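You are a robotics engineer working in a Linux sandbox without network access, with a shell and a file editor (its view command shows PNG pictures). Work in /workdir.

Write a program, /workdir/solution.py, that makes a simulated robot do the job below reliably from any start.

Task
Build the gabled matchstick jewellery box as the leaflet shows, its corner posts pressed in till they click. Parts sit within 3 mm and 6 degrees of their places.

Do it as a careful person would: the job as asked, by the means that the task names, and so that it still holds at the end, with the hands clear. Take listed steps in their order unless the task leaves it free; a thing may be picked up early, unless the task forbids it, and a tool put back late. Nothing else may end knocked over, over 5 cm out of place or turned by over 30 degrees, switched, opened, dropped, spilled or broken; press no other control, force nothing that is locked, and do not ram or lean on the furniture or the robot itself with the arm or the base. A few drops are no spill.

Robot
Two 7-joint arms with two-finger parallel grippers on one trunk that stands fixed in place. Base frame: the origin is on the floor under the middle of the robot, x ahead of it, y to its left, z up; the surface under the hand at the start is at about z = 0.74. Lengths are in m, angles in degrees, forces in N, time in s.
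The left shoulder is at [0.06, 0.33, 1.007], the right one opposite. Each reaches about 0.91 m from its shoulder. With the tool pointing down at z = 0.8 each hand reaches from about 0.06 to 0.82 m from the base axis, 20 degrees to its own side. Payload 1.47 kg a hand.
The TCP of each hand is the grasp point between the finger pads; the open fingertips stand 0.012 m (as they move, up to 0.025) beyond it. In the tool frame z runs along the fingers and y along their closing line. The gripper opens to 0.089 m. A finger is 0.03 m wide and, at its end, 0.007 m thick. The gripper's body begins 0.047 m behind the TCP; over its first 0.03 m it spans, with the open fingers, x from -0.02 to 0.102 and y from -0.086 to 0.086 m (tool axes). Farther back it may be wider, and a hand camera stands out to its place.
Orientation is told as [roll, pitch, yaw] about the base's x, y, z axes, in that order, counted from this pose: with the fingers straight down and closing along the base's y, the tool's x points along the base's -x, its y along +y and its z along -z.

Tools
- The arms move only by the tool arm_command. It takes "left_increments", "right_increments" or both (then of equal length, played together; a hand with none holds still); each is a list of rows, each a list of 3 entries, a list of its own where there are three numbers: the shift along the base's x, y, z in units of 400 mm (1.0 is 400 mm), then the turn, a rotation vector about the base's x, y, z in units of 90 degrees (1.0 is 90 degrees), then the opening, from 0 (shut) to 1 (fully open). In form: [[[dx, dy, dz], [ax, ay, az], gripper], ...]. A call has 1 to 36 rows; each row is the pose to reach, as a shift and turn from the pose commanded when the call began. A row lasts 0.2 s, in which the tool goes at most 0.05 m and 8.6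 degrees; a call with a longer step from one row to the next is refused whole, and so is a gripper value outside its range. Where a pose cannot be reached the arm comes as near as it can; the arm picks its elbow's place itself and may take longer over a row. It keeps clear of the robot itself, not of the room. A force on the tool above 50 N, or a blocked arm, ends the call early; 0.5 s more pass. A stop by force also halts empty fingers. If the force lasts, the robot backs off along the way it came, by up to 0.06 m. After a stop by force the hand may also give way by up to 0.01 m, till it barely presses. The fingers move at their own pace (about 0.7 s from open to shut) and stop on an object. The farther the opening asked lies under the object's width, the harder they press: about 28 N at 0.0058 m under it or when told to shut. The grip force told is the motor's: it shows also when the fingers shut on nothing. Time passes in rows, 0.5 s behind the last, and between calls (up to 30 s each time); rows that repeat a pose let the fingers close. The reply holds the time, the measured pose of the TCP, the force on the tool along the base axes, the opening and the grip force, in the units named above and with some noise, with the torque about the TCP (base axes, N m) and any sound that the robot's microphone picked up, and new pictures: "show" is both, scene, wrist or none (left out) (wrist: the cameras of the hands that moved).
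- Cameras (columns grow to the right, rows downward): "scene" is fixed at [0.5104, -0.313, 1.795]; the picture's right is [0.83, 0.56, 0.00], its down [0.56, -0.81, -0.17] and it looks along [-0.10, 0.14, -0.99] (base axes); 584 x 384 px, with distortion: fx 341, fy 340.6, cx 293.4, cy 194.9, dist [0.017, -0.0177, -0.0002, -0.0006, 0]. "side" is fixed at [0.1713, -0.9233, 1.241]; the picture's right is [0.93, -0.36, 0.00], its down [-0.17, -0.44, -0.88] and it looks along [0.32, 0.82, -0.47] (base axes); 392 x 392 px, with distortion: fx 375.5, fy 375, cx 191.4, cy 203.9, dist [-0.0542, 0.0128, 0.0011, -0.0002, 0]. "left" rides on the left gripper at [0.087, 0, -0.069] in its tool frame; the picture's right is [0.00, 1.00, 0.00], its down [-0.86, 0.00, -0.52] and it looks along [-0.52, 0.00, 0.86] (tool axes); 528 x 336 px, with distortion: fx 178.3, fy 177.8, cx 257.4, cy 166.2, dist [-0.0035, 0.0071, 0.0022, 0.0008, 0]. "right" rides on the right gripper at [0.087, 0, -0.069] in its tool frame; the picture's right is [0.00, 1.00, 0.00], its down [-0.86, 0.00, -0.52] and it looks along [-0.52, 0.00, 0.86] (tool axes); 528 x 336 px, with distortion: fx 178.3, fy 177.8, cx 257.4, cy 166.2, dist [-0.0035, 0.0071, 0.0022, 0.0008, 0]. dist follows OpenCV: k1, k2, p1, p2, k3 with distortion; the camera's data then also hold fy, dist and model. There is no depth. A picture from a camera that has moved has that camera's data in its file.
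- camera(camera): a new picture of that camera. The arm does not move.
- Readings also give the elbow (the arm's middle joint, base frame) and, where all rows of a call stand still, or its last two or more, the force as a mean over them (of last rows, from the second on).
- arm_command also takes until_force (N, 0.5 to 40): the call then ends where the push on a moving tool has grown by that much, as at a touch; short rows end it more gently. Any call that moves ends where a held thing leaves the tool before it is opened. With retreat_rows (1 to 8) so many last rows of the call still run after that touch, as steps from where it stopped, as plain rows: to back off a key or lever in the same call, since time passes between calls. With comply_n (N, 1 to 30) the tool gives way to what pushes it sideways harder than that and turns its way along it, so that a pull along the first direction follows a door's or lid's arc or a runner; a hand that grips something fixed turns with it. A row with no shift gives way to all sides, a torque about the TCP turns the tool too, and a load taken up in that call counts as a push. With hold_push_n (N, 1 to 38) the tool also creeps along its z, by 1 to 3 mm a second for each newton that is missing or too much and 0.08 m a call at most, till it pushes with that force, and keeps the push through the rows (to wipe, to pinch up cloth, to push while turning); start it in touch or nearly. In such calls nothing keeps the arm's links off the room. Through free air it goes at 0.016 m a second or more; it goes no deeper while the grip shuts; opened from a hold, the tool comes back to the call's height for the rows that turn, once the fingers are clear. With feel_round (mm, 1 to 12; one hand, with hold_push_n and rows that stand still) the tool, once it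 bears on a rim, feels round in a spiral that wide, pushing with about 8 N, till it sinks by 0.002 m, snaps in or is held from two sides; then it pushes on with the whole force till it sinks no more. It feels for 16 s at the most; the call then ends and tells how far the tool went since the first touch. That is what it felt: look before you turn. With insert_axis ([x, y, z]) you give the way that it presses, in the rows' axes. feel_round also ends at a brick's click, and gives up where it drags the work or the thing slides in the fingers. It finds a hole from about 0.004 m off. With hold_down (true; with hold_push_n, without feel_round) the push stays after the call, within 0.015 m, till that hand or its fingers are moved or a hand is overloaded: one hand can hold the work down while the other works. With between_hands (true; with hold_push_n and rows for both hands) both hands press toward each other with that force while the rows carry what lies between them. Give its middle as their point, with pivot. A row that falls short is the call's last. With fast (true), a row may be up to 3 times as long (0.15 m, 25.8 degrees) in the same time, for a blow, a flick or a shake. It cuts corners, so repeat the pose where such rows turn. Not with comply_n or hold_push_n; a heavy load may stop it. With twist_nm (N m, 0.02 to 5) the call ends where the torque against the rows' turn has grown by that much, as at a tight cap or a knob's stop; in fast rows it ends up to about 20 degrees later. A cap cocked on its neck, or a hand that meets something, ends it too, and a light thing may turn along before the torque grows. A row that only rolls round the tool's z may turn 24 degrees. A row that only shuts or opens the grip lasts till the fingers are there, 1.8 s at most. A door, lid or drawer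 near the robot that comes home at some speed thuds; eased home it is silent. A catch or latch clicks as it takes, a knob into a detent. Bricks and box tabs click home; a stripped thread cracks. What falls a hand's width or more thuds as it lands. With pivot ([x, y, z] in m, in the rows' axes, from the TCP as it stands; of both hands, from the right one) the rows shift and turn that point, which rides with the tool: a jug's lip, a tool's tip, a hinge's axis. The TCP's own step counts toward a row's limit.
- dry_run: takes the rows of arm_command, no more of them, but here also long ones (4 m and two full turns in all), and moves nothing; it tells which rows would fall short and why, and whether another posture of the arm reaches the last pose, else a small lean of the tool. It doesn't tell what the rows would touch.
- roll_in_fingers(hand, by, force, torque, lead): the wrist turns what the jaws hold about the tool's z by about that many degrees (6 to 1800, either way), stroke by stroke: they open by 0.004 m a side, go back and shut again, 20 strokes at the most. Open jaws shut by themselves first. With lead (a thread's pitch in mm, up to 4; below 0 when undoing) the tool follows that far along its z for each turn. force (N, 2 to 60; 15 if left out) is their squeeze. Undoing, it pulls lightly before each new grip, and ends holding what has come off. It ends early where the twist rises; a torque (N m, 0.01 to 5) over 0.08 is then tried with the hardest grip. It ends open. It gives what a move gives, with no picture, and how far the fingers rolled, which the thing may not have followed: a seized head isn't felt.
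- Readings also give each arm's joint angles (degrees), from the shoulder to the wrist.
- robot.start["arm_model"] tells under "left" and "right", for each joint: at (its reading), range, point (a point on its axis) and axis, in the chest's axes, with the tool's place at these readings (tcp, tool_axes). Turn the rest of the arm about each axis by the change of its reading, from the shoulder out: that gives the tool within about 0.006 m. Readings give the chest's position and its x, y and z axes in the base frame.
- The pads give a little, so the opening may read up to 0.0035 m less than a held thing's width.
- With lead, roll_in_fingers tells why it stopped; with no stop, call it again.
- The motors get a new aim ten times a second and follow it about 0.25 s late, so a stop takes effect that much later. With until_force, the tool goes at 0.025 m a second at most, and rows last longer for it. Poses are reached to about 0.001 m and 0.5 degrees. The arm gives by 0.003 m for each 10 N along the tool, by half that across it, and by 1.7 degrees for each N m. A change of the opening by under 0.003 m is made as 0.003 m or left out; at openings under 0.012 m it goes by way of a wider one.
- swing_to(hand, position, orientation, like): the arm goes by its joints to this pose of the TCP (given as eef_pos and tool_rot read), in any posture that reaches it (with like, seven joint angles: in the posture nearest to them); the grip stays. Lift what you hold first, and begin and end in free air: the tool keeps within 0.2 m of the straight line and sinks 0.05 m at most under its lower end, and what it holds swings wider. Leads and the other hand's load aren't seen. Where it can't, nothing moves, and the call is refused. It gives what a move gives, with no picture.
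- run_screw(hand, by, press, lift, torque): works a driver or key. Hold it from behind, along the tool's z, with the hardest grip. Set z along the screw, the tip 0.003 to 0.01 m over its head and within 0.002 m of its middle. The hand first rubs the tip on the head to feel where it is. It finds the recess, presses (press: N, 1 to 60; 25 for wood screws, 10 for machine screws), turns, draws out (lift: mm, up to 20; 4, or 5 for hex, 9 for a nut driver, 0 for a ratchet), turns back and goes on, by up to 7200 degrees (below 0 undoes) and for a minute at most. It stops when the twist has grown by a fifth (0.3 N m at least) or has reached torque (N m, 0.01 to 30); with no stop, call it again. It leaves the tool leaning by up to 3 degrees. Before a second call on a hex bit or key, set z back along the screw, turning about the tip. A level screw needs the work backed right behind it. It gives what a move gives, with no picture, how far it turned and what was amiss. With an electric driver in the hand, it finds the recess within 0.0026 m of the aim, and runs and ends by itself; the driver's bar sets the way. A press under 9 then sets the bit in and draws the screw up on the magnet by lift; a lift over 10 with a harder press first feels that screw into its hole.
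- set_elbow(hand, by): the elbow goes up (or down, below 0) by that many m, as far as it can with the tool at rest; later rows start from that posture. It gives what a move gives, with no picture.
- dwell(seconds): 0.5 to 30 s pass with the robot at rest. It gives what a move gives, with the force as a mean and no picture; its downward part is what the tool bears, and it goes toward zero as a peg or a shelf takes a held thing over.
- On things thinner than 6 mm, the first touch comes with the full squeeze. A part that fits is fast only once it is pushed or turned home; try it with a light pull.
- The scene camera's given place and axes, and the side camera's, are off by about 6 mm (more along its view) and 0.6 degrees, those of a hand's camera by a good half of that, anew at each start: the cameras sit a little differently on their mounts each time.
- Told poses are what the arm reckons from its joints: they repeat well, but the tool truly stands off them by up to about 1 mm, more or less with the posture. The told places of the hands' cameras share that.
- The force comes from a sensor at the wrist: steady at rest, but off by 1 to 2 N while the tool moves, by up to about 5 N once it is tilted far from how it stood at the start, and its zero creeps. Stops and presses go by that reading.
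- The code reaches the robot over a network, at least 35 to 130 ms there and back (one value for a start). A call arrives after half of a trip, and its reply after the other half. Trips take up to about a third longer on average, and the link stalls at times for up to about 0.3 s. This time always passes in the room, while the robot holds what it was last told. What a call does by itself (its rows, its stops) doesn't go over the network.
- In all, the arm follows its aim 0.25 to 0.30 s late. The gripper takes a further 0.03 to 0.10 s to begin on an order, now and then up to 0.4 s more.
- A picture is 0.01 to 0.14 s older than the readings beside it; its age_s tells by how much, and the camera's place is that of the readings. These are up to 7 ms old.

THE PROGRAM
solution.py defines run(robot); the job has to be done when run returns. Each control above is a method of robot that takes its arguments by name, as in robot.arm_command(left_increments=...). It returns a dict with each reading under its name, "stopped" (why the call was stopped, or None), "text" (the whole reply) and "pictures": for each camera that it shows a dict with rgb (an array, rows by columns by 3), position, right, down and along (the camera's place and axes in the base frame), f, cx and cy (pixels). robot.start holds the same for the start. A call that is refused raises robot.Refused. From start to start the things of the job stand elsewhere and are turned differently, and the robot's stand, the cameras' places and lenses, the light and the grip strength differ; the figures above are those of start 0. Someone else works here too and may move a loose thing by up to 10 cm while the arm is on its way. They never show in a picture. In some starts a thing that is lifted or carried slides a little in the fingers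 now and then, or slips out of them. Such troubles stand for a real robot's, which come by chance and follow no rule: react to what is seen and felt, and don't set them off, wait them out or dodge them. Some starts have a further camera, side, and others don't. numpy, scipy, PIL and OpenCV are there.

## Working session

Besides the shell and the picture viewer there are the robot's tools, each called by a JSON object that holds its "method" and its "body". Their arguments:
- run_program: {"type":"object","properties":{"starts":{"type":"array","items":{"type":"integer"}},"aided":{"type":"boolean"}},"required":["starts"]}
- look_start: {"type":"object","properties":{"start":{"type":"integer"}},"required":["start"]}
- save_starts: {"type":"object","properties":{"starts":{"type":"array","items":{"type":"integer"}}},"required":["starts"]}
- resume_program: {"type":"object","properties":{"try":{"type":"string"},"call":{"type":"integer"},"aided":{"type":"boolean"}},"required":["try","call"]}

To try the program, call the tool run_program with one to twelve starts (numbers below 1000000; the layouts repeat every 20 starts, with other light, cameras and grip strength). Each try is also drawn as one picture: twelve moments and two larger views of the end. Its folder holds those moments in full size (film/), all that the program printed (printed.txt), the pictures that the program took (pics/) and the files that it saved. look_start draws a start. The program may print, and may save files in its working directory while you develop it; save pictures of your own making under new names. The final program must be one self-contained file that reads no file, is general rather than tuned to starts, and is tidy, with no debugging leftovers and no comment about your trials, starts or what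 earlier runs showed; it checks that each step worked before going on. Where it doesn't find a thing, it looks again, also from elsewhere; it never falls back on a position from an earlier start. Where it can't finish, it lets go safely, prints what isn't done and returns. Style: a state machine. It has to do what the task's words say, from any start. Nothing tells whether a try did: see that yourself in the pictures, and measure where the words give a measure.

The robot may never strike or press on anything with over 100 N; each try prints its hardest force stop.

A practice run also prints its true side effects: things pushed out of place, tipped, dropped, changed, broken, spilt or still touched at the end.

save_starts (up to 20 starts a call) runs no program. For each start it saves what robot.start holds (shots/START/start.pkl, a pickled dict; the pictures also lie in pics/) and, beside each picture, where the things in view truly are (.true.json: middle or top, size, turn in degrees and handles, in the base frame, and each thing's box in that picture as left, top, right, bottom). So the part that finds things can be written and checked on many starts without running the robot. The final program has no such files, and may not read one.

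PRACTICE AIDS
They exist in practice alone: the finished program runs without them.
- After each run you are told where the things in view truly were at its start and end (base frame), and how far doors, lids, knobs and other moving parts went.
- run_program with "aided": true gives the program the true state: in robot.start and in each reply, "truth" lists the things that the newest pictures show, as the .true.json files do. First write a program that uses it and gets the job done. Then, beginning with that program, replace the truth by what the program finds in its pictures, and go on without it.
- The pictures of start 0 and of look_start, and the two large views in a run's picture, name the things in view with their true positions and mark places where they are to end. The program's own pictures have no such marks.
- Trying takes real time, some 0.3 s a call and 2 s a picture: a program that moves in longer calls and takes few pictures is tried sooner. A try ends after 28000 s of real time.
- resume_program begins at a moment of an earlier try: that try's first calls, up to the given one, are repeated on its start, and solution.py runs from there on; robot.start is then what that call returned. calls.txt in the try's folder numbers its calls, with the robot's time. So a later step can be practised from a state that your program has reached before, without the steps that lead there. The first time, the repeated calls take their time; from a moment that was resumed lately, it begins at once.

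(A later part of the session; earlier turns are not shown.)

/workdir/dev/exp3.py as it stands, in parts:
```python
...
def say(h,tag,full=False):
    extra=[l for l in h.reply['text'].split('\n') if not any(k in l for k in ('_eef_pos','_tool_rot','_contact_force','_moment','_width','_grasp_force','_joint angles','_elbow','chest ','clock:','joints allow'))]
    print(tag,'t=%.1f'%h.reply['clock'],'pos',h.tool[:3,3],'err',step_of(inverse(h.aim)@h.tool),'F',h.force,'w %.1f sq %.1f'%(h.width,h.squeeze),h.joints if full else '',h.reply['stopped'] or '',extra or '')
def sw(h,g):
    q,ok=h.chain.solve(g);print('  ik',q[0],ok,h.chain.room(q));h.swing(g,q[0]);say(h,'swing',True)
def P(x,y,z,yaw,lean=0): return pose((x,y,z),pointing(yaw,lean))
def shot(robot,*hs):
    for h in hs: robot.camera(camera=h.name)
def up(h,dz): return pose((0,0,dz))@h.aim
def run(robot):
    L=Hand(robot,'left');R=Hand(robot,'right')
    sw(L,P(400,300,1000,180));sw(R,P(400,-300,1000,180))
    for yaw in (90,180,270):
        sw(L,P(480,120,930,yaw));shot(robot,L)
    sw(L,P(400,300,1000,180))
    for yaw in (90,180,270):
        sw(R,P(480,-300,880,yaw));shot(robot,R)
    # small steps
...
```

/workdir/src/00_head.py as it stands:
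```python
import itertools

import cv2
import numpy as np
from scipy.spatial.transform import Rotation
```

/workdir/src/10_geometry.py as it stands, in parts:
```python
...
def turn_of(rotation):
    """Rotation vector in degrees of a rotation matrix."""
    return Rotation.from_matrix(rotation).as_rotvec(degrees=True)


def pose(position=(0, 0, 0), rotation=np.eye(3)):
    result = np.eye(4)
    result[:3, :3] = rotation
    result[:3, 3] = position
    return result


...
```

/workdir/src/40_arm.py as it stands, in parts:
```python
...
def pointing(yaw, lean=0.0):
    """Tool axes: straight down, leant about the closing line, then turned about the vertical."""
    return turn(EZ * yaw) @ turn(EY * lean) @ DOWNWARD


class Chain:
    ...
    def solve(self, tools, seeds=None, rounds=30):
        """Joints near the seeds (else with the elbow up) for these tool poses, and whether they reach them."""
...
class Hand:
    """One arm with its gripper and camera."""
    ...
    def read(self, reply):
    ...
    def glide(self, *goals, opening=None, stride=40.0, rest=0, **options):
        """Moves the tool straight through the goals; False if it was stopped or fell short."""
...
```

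View /workdir/v/a.png

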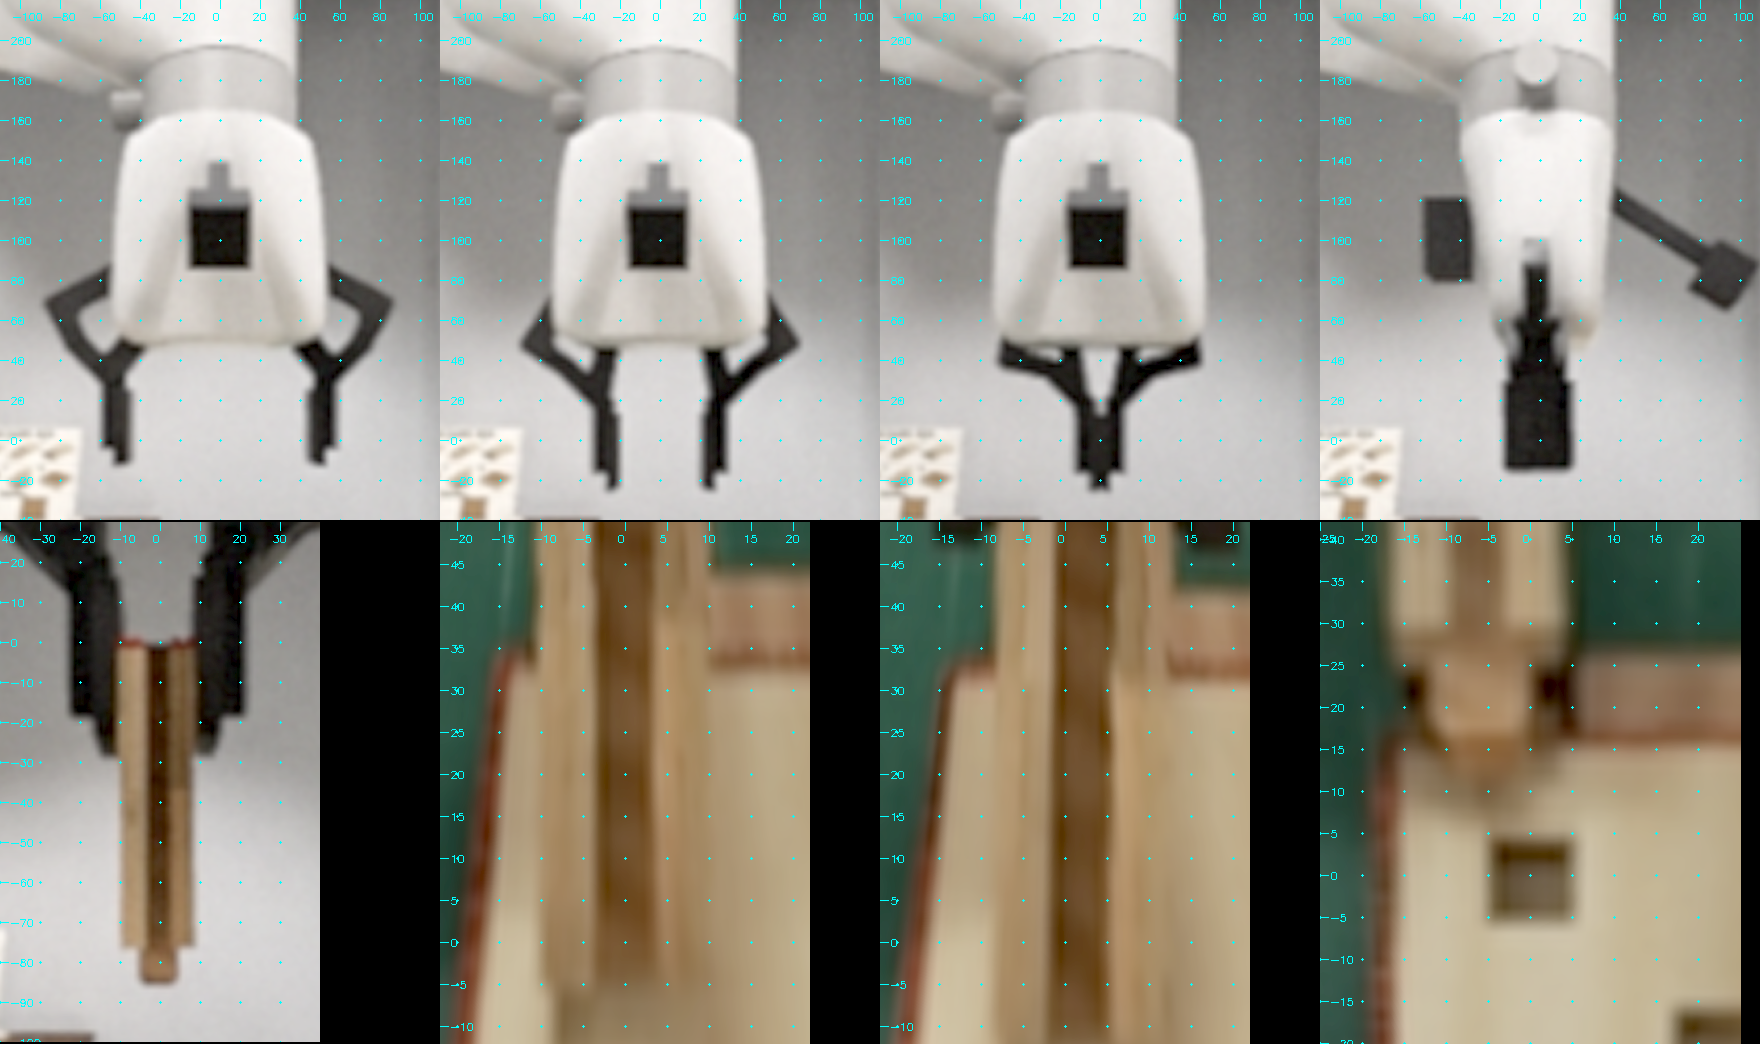

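```bash
cd /workdir
python3 - <<'EOF'
s=open('dev/exp3.py').read()
open('dev/util.py','w').write(s[:s.index('def run(robot)')])
EOF
cat > dev/exp4.py <<'EOF'
def lens_at(p,yaw,lean):
    Rm=pointing(yaw,lean);return pose(np.array(p)-Rm@np.array([87,0,-69]),Rm)
def run(robot):
    L=Hand(robot,'left');R=Hand(robot,'right')
    sw(L,P(400,300,1000,180));sw(R,P(400,-300,1000,180))
    sw(R,P(550,-150,900,200))
    for ax in range(3):
        base=R.aim.copy();out=[]
        for k in list(range(1,13))+list(range(11,5,-1)):
            R.glide(pose(np.eye(3)[ax]*0.25*k)@base)
            out.append(np.r_[0.25*k,R.tool[:3,3]-base[:3,3],turn_of(R.tool[:3,:3]@base[:3,:3].T),R.joints])
        print('axis',ax);print(np.array(out))
    sw(R,P(400,-300,1000,180))
    lens=np.array([450,-20,1060.])
    sw(R,lens_at(lens,270,100))
    def show(H,O,sgn,reach,dist,yaws):
        # reach: how far the interesting end lies beyond the TCP
        for yaw,lean in yaws:
            Rm=pointing(yaw,lean);p=lens+[0,sgn*dist,0]-Rm[:,2]*reach
            q,ok=H.chain.solve(pose(p,Rm),H.joints)
            H.glide(pose(p+[0,sgn*30,20],Rm));H.glide(pose(p,Rm));say(H,'show %d %d'%(yaw,lean),True);shot(robot,O)
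    def fetch(H,x,y,z,yaw,w,top):
        sw(H,P(x,y,top,yaw));H.glide(opening=w);H.glide(P(x,y,z,yaw),stride=20);H.glide(opening=0);say(H,'shut');g=H.aim.copy();shot(robot,H);H.glide(P(x,y,top,yaw),stride=20);say(H,'lifted');return g
    def back(H,g,w,top):
        H.glide(pose((0,0,top-g[2,3]))@g);H.glide(pose((0,0,1))@g,stride=10,until_force=8);say(H,'back');H.glide(opening=w);H.glide(pose((0,0,top-g[2,3]))@g)
    g=fetch(L,533,200,835,90,30,950)
    L.glide(P(450,200,1120,90));show(L,R,1,84,90,[(180,0),(90,0)]);L.glide(P(450,200,1120,90));back(L,g,30,950)
    g=fetch(L,432,150,805,90,30,950)
    L.glide(P(450,200,1120,90));show(L,R,1,40,110,[(180,0),(90,0),(0,0)]);L.glide(P(450,200,1120,90));back(L,g,30,950)
    g=fetch(L,373,95,838,90,40,950)
    L.glide(P(450,200,1120,90));show(L,R,1,84,45,[(90,0),(135,0),(90,50)]);L.glide(P(450,200,1120,90));back(L,g,40,950)
    sw(R,P(400,-300,1000,180))
    lens=np.array([450,20,1100.])
    sw(L,lens_at(lens,90,100))
    g=fetch(R,416,-445,781,180,35,900)
    R.glide(P(450,-200,1120,270));show(R,L,-1,25,55,[(270,0),(270,70)]);R.glide(P(450,-200,1120,270));back(R,g,35,900)
    g=fetch(R,375,-364,788,248,50,900)
    R.glide(P(450,-200,1120,270));show(R,L,-1,36,75,[(270,0),(270,60)]);R.glide(P(450,-200,1120,270));back(R,g,50,900)
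    g=fetch(R,393,-268,786,274,64,900)
    R.glide(P(450,-200,1120,270));show(R,L,-1,35,75,[(270,0),(270,60)]);R.glide(P(450,-200,1120,270));back(R,g,64,900)
    g=fetch(R,562,-493,789,180,25,900)
    R.glide(P(450,-200,1120,270));show(R,L,-1,30,125,[(270,0),(180,0)]);R.glide(P(450,-200,1120,270));back(R,g,25,900)
    g=fetch(R,484,-350,783,180,40,900)
    R.glide(P(450,-200,1120,270));show(R,L,-1,30,120,[(180,0),(270,60)]);R.glide(P(450,-200,1120,270));back(R,g,40,900)
    g=fetch(R,412,-125,795,270,30,900)
    R.glide(P(450,-200,1120,270));show(R,L,-1,44,150,[(270,0),(270,65)]);R.glide(P(450,-200,1120,270));back(R,g,30,900)
EOF
cat src/00_head.py src/10_geometry.py src/40_arm.py dev/util.py dev/exp4.py > solution.py
```

```text
(no output)
```

{"method": "run_program", "body": {"starts": [0], "aided": true}}

```text
start 0: the program crashed; ended at 127 s after 99 calls; force stops 0; side effects: none; picture: runs/007_start0/film.png
truly, at the start (base frame, m): ring cushion middle [0.393, -0.268, 0.763], turned 94.0 degrees; earring dish middle [0.375, -0.364, 0.763], turned -22.0 degrees; earring dish middle [0.34, -0.436, 0.763], turned 144.0 degrees; long wall middle [0.627, 0.145, 0.788], turned -90.0 degrees; long wall middle [0.58, 0.145, 0.788], turned -90.0 degrees; end wall middle [0.533, 0.2, 0.788], turned -90.0 degrees; end wall middle [0.533, 0.09, 0.788], turned -90.0 degrees; lid board middle [0.412, -0.125, 0.769], turned -90.0 degrees; gable end middle [0.432, 0.15, 0.778], turned -90.0 degrees; gable end middle [0.484, 0.15, 0.778], turned 90.0 degrees; roof panel middle [0.487, -0.35, 0.762], turned -90.0 degrees; roof panel middle [0.599, -0.35, 0.762], turned 90.0 degrees; ridge middle [0.562, -0.493, 0.769], turned 0.0 degrees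; finial middle [0.327, -0.501, 0.752], turned -144.0 degrees; finial middle [0.416, -0.445, 0.762], turned -168.0 degrees; corner post middle [0.373, 0.245, 0.794], turned -90.0 degrees
truly, at the end (base frame, m): ring cushion middle [0.393, -0.268, 0.763], turned 94.0 degrees; earring dish middle [0.375, -0.364, 0.763], turned -22.0 degrees; earring dish middle [0.34, -0.436, 0.763], turned 144.0 degrees; long wall middle [0.627, 0.145, 0.788], turned -90.0 degrees; long wall middle [0.58, 0.145, 0.788], turned -90.0 degrees; end wall middle [0.533, 0.2, 0.788], turned -90.0 degrees; end wall middle [0.533, 0.09, 0.788], turned -90.0 degrees; lid board middle [0.412, -0.125, 0.769], turned -90.0 degrees; gable end middle [0.432, 0.15, 0.778], turned -90.0 degrees; gable end middle [0.484, 0.15, 0.778], turned 90.0 degrees; roof panel middle [0.487, -0.35, 0.762], turned -90.0 degrees; roof panel middle [0.599, -0.35, 0.762], turned 90.0 degrees; ridge middle [0.562, -0.493, 0.769], turned 0.0 degrees; finial middle [0.327, -0.501, 0.752], turned -144.0 degrees; finial middle [0.416, -0.445, 0.763], turned -168.0 degrees; corner post middle [0.373, 0.245, 0.794], turned -90.0 degrees
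.6 -0.1  0.  -0.1  0.1] F [ 0.2  0.1 -0.1] w 29.9 sq 0.0 [ 24.4  -9.5   1.3 130.1   0.2  59.4 -64.4]  
shut t=96.8 pos [431.6 150.  805.4] err [ 0.   0.4 -0.4  0.  -0.1  0.1] F [ 0.2  0.  -0.1] w 9.4 sq 27.8   ['left_mean force: [0.11, 0.0, -0.14]', 'right_mean force: [3.4, -0.11, 0.62]']
lifted t=99.2 pos [431.9 150.1 950.1] err [-0.1  0.1 -0.1  0.  -0.1  0.1] F [ 0.2  0.  -0.4] w 9.4 sq 28.1   
show 180 0 t=104.8 pos [ 450.2   89.8 1100.5] err [ 0.2  0.2 -0.5 -0.   0.1  0.1] F [ 0.3 -0.3 -0.5] w 9.4 sq 28.0 [19.1 -3.8 12.1 99.2  0.7 84.4 30.9]  
show 90 0 t=108.8 pos [ 449.3   90.2 1100.4] err [-0.2  0.7 -0.4  0.   0.  -0.3] F [-0.1 -0.2 -0.3] w 9.4 sq 28.2 [ 21.9  -3.8   9.2  99.3   0.7  84.5 -58.6]  
show 0 0 t=112.8 pos [ 449.5   89.9 1100.3] err [ 0.5 -0.1 -0.3  0.1  0.   0.1] F [-0.2 -0.3 -0.3] w 9.4 sq 28.0 [  24.7   -3.8    6.6   99.3    0.5   84.5 -148.9]  
back t=124.0 pos [431.8 150.2 806. ] err [-0.2  0.2  0.   0.   0.   0.2] F [ 0.1  0.1 -0.3] w 9.4 sq 28.1   
  ik [ 36.91 -13.82   0.   134.37  -0.    59.44 -53.11] [ True] [46.63]
Traceback (most recent call last):
  File "solution.py", line 293, in run
    g=fetch(L,373,95,838,90,40,950)
  File "solution.py", line 286, in fetch
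    sw(H,P(x,y,top,yaw));H.glide(opening=w);H.glide(P(x,y,z,yaw),stride=20);H.glide(opening=0);say(H,'shut');g=H.aim.copy();shot(robot,H);H.glide(P(x,y,top,yaw),stride=20);say(H,'lifted');return g
    ~~^^^^^^^^^^^^^^^^^^
  File "solution.py", line 259, in sw
    q,ok=h.chain.solve(g);print('  ik',q[0],ok,h.chain.room(q));h.swing(g,q[0]);say(h,'swing',True)
                                                                ~~~~~~~^^^^^^^^
  File "solution.py", line 248, in swing
    self.read(self.robot.swing_to(hand=self.name, position=(goal[:3, 3] / 1000).tolist(),
              ~~~~~~~~~~~~~~~~~~~^^^^^^^^^^^^^^^^^^^^^^^^^^^^^^^^^^^^^^^^^^^^^^^^^^^^^^^^
Refused: it found no way there; nothing moved
```

```bash
cd /workdir; cat runs/007_start0/printed.txt | cut -c1-200 | sed -n 7,63p
```

```text
axis 0
[[  0.25   0.2   -0.3   -0.3   -0.06  -0.13  -0.    19.6   13.7    0.6  111.3   -0.2   54.9    0.3 ]
 [  0.5    0.1   -0.3   -0.3   -0.06  -0.13  -0.    19.6   13.7    0.6  111.3   -0.2   54.9    0.3 ]
 [  0.75   0.1   -0.3   -0.3   -0.06  -0.13  -0.    19.6   13.7    0.6  111.3   -0.2   54.9    0.3 ]
 [  1.     0.8    0.3   -0.5   -0.06  -0.13  -0.    19.6   13.9    0.6  111.    -0.2   55.     0.4 ]
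 [  1.25   0.9    0.2   -0.4   -0.06  -0.13  -0.    19.6   13.9    0.6  111.1   -0.2   55.     0.4 ]
 [  1.5    0.9    0.2   -0.4   -0.06  -0.13  -0.    19.6   13.9    0.6  111.1   -0.2   55.     0.4 ]
 [  1.75   0.9    0.2   -0.4   -0.06  -0.13  -0.    19.6   13.9    0.6  111.1   -0.2   55.     0.4 ]
 [  2.     0.9    0.2   -0.4   -0.06  -0.13  -0.    19.6   13.9    0.6  111.1   -0.2   55.     0.4 ]
 [  2.25   2.4   -0.2   -0.4   -0.06  -0.13  -0.    19.6   14.1    0.6  110.7   -0.2   55.1    0.3 ]
 [  2.5    2.2   -0.1   -0.3   -0.06  -0.13  -0.    19.6   14.1    0.6  110.8   -0.2   55.     0.3 ]
 [  2.75   2.2   -0.1   -0.3   -0.06  -0.13  -0.    19.6   14.1    0.6  110.8   -0.2   55.     0.3 ]
 [  3.     2.2   -0.1   -0.3   -0.06  -0.13  -0.    19.6   14.1    0.6  110.8   -0.2   55.     0.3 ]
 [  2.75   2.2   -0.1   -0.3   -0.06  -0.13  -0.    19.6   14.1    0.6  110.8   -0.2   55.     0.3 ]
 [  2.5    2.3   -0.1   -0.3   -0.06  -0.13  -0.    19.6   14.1    0.6  110.8   -0.2   55.     0.3 ]
 [  2.25   2.2   -0.1   -0.3   -0.06  -0.13  -0.    19.6   14.1    0.6  110.8   -0.2   55.     0.3 ]
 [  2.     2.2   -0.1   -0.3   -0.06  -0.13  -0.    19.6   14.1    0.6  110.8   -0.2   55.     0.3 ]
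 [  1.75   0.8    0.4   -0.4   -0.06  -0.13  -0.    19.6   13.9    0.6  111.1   -0.2   55.     0.4 ]
 [  1.5    1.     0.3   -0.5   -0.06  -0.13  -0.    19.6   13.9    0.6  111.1   -0.2   55.     0.3 ]]
axis 1
[[  0.25  -0.5    0.3   -0.5   -0.06  -0.13  -0.    19.6   13.9    0.6  111.1   -0.2   55.     0.3 ]
 [  0.5   -0.5    0.3   -0.5   -0.06  -0.13  -0.    19.6   13.9    0.6  111.1   -0.2   55.     0.3 ]
 [  0.75  -0.5    0.3   -0.5   -0.06  -0.13  -0.    19.6   13.9    0.6  111.1   -0.2   55.     0.3 ]
 [  1.    -0.5    0.3   -0.5   -0.06  -0.13  -0.    19.6   13.9    0.6  111.1   -0.2   55.     0.4 ]
 [  1.25   0.2    0.8   -0.3   -0.06  -0.13  -0.    19.6   14.1    0.6  110.8   -0.2   55.     0.4 ]
 [  1.5   -0.4    1.6   -0.3   -0.06  -0.13  -0.    19.7   14.     0.7  110.9   -0.3   55.     0.5 ]
 [  1.75  -0.4    1.5   -0.2   -0.06  -0.13  -0.    19.7   14.     0.6  110.9   -0.3   55.     0.5 ]
 [  2.    -0.4    1.5   -0.3   -0.06  -0.13  -0.    19.7   14.     0.6  110.9   -0.3   55.     0.5 ]
 [  2.25  -0.4    1.5   -0.3   -0.06  -0.13  -0.    19.7   14.     0.6  110.9   -0.3   55.     0.5 ]
 [  2.5   -0.4    1.5   -0.3   -0.06  -0.13  -0.    19.7   14.     0.6  110.9   -0.3   55.     0.5 ]
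 [  2.75  -0.4    1.5   -0.3   -0.06  -0.13  -0.    19.7   14.     0.6  110.9   -0.3   55.     0.5 ]
 [  3.    -0.1    2.5   -0.3   -0.06  -0.13  -0.    19.8   14.1    0.7  110.7   -0.3   55.     0.6 ]
 [  2.75  -0.4    1.7   -0.5   -0.06  -0.13  -0.    19.7   14.     0.7  110.9   -0.3   55.     0.5 ]
 [  2.5   -0.4    1.8   -0.5   -0.06  -0.13  -0.    19.7   14.     0.7  110.9   -0.3   55.     0.5 ]
 [  2.25  -0.4    1.8   -0.5   -0.06  -0.13  -0.    19.7   14.     0.7  110.9   -0.3   55.     0.5 ]
 [  2.    -0.4    1.8   -0.5   -0.06  -0.13  -0.    19.7   14.     0.7  110.9   -0.3   55.     0.5 ]
 [  1.75  -0.4    1.8   -0.5   -0.06  -0.13  -0.    19.7   14.     0.7  110.9   -0.3   55.     0.5 ]
 [  1.5   -0.4    1.8   -0.5   -0.06  -0.13  -0.    19.7   14.     0.7  110.9   -0.3   55.     0.5 ]]
axis 2
[[  0.25  -0.4    0.3   -0.5   -0.06  -0.13  -0.    19.7   14.     0.7  110.9   -0.3   55.     0.5 ]
 [  0.5   -0.2    0.2    0.7   -0.06  -0.13  -0.    19.7   13.9    0.7  110.8   -0.3   55.1    0.5 ]
 [  0.75  -0.3    0.2    0.5   -0.06  -0.13  -0.    19.7   13.9    0.7  110.8   -0.3   55.1    0.5 ]
 [  1.    -0.3    0.2    0.5   -0.06  -0.13  -0.    19.7   13.9    0.7  110.8   -0.3   55.1    0.5 ]
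 [  1.25  -0.3    0.2    0.5   -0.06  -0.13  -0.    19.7   13.9    0.7  110.8   -0.3   55.1    0.5 ]
 [  1.5   -0.3    0.2    0.5   -0.06  -0.13  -0.    19.7   13.9    0.7  110.8   -0.3   55.1    0.5 ]
 [  1.75  -0.4    0.     1.8   -0.06  -0.13  -0.    19.7   13.9    0.7  110.7   -0.3   55.3    0.5 ]
 [  2.    -0.5    0.     1.6   -0.06  -0.13  -0.    19.7   13.9    0.7  110.7   -0.3   55.3    0.5 ]
 [  2.25  -0.5    0.     1.6   -0.06  -0.13  -0.    19.7   13.9    0.7  110.7   -0.3   55.3    0.5 ]
 [  2.5   -0.5    0.     1.6   -0.06  -0.13  -0.    19.7   13.9    0.7  110.7   -0.3   55.3    0.5 ]
 [  2.75  -0.5    0.     1.6   -0.06  -0.13  -0.    19.7   13.9    0.7  110.7   -0.3   55.3    0.5 ]
 [  3.    -0.4    0.2    2.9   -0.06  -0.13  -0.    19.7   13.8    0.7  110.6   -0.3   55.4    0.5 ]
 [  2.75  -0.5    0.2    2.7   -0.06  -0.13  -0.    19.7   13.8    0.7  110.6   -0.3   55.4    0.5 ]
 [  2.5   -0.5    0.2    2.7   -0.06  -0.13  -0.    19.7   13.8    0.7  110.6   -0.3   55.4    0.5 ]
 [  2.25  -0.3    0.3    1.4   -0.06  -0.13  -0.    19.7   13.9    0.7  110.7   -0.3   55.3    0.5 ]
 [  2.    -0.2    0.3    1.6   -0.06  -0.13  -0.    19.7   13.9    0.7  110.7   -0.3   55.3    0.5 ]
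 [  1.75  -0.2    0.3    1.6   -0.06  -0.13  -0.    19.7   13.9    0.7  110.7   -0.3   55.3    0.5 ]
 [  1.5   -0.2    0.3    1.6   -0.06  -0.13  -0.    19.7   13.9    0.7  110.7   -0.3   55.3    0.5 ]]
```

```bash
cd /workdir && ls src dev runs && wc -l src/* && cat src/00_head.py src/10_geometry.py src/15_shape.py
```

```text
dev:
calib5.py
cam.py
core.py
exp1.py
exp2.py
exp3.py
exp4.py
kin.py
lib0.py
mont.py
poses5.pkl
t1.py
util.py
v5.py

runs:
002_start19
003_start0
004_start0
005_start0
006_start0
007_start0

src:
00_head.py
10_geometry.py
15_shape.py
30_vision.py
40_arm.py
    7 src/00_head.py
  111 src/10_geometry.py
   32 src/15_shape.py
  228 src/30_vision.py
  132 src/40_arm.py
  510 total
import itertools

import cv2
import numpy as np
from scipy.spatial.transform import Rotation


# --------------------------------------------------------------------------
# Poses and solids. Lengths are in mm, angles in degrees, poses are 4 x 4.
# --------------------------------------------------------------------------

EX, EY, EZ = np.eye(3)


def unit(v):
    return v / (np.linalg.norm(v, axis=-1, keepdims=True) + 1e-12)


def turn(vector):
    """Rotation matrix of a rotation vector in degrees."""
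    return cv2.Rodrigues(np.radians(np.asarray(vector, float)))[0]


def turn_of(rotation):
    """Rotation vector in degrees of a rotation matrix."""
    return Rotation.from_matrix(rotation).as_rotvec(degrees=True)


def pose(position=(0, 0, 0), rotation=np.eye(3)):
    result = np.eye(4)
    result[:3, :3] = rotation
    result[:3, 3] = position
    return result


def placed(x=0.0, y=0.0, z=0.0, yaw=0.0):
    return pose((x, y, z), turn(EZ * yaw))


def inverse(frame):
    return pose(-frame[:3, :3].T @ frame[:3, 3], frame[:3, :3].T)


def carry(frame, points):
    return np.asarray(points, float) @ frame[:3, :3].T + frame[:3, 3]


def twist(step):
    """Pose of a small step: three shifts and a rotation vector."""
    return pose(step[:3], turn(step[3:]))


def step_of(frame):
    return np.r_[frame[:3, 3], turn_of(frame[:3, :3])]


def gap(one, other):
    """Distance and angle between two poses."""
    step = step_of(inverse(one) @ other)
    return np.linalg.norm(step[:3]), np.linalg.norm(step[3:])


class Solid:
    """Convex solid between two polygons with the same number of corners."""

    def __init__(self, first, second, paint):
        first, second = np.array(first, float), np.array(second, float)
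        count = len(first)
        self.paint = paint
        self.corners = np.vstack([first, second])
        self.middle = self.corners.mean(0)
        self.radius = np.linalg.norm(self.corners - self.middle, axis=1).max()
        ring = np.arange(count)
        after = np.roll(ring, -1)
        self.faces = [ring, ring + count] + [np.array([a, b, b + count, a + count]) for a, b in zip(ring, after)]
        self.edges = np.vstack([np.c_[ring, after], np.c_[ring, after] + count, np.c_[ring, ring + count]])
        self.edge_faces = np.vstack([np.c_[ring * 0, ring + 2], np.c_[ring * 0 + 1, ring + 2],
                                     np.c_[np.roll(ring, 1) + 2, ring + 2]])
        normals = []
        for face in self.faces:
            loop = self.corners[face]
            normal = unit(np.cross(loop, np.roll(loop, -1, 0)).sum(0))
            normals.append(normal * np.sign(normal @ (loop.mean(0) - self.middle)))
        self.normals = np.array(normals)
        self.offsets = np.array([n @ self.corners[f[0]] for n, f in zip(self.normals, self.faces)])

    def moved(self, frame):
        corners = carry(frame, self.corners)
        return Solid(*np.split(corners, 2), self.paint)


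def prism(outline, axis, span, paint):
    """Outline in the two other axes, drawn out along one axis."""
    return Solid(*[np.insert(np.array(outline, float), axis, end, 1) for end in span], paint)


def box(xs, ys, zs, paint):
    """Box from three spans; a single number is a span about zero."""
    xs, ys, zs = [(-s, s) if np.isscalar(s) else s for s in (xs, ys, zs)]
    return prism([(xs[0], ys[0]), (xs[1], ys[0]), (xs[1], ys[1]), (xs[0], ys[1])], 2, zs, paint)


def cone(radii, zs, paint, at=(0, 0), sides=12):
    angles = np.arange(sides) * 2 * np.pi / sides
    rings = [np.c_[at[0] + r * np.cos(angles), at[1] + r * np.sin(angles), np.full(sides, z)]
             for r, z in zip(radii, zs)]
    return Solid(*rings, paint)


def repeated(solids, *yaws):
    """The solids, and copies of them turned about z."""
    return solids + [s.moved(placed(yaw=yaw)) for yaw in yaws for s in solids]


def mirrored(solids, axis):
    flip = np.eye(4)
    flip[axis, axis] = -1
    return solids + [s.moved(flip) for s in solids]


class Shape:
    """A rigid thing made of convex solids, and of lines printed on it."""

    def __init__(self, solids, lines=(), spacing=4.0):
        self.solids = solids
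        self.spacing = spacing
        self.corners = np.vstack([s.corners for s in solids])
        self.starts = np.cumsum([0] + [len(s.corners) for s in solids[:-1]])
        lines = np.array(lines, float).reshape(-1, 2, 3)
        self.edge_ends = np.vstack([s.corners[s.edges] for s in solids] + [lines])
        self.edge_normals = np.vstack([s.normals[s.edge_faces] for s in solids] + [np.tile(EZ, (len(lines), 2, 1))])
        self.edge_offsets = np.einsum("efk,ek->ef", self.edge_normals, self.edge_ends[:, 0])
        self.edge_line = np.arange(len(self.edge_ends)) >= len(self.edge_ends) - len(lines)
        self.edge_smooth = (np.prod(self.edge_normals, 1).sum(1) > 0.8) & ~self.edge_line


class Body:
    def __init__(self, kind, shape, frame):
        self.kind, self.shape, self.pose = kind, shape, frame


# Paints, with their colours on faces that look up and on upright faces.
NOTHING, HAND, TABLE, GREEN, WOOD, BEECH, RED, BLUE, VELVET, WALNUT, DARK = range(11)
LIT = np.array([(90, 90, 90), (20, 20, 20), (215, 212, 208), (42, 100, 72), (225, 190, 135), (205, 150, 100),
                (160, 40, 30), (28, 55, 140), (125, 35, 45), (120, 78, 58), (45, 30, 15)], float)
SHADED = np.array([(90, 90, 90), (20, 20, 20), (150, 148, 145), (20, 55, 38), (125, 92, 50), (115, 70, 35),
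                   (100, 22, 18), (15, 28, 85), (70, 15, 22), (48, 26, 14), (45, 30, 15)], float)
GRID_LINE = np.array([30, 45, 40], np.float32)
```

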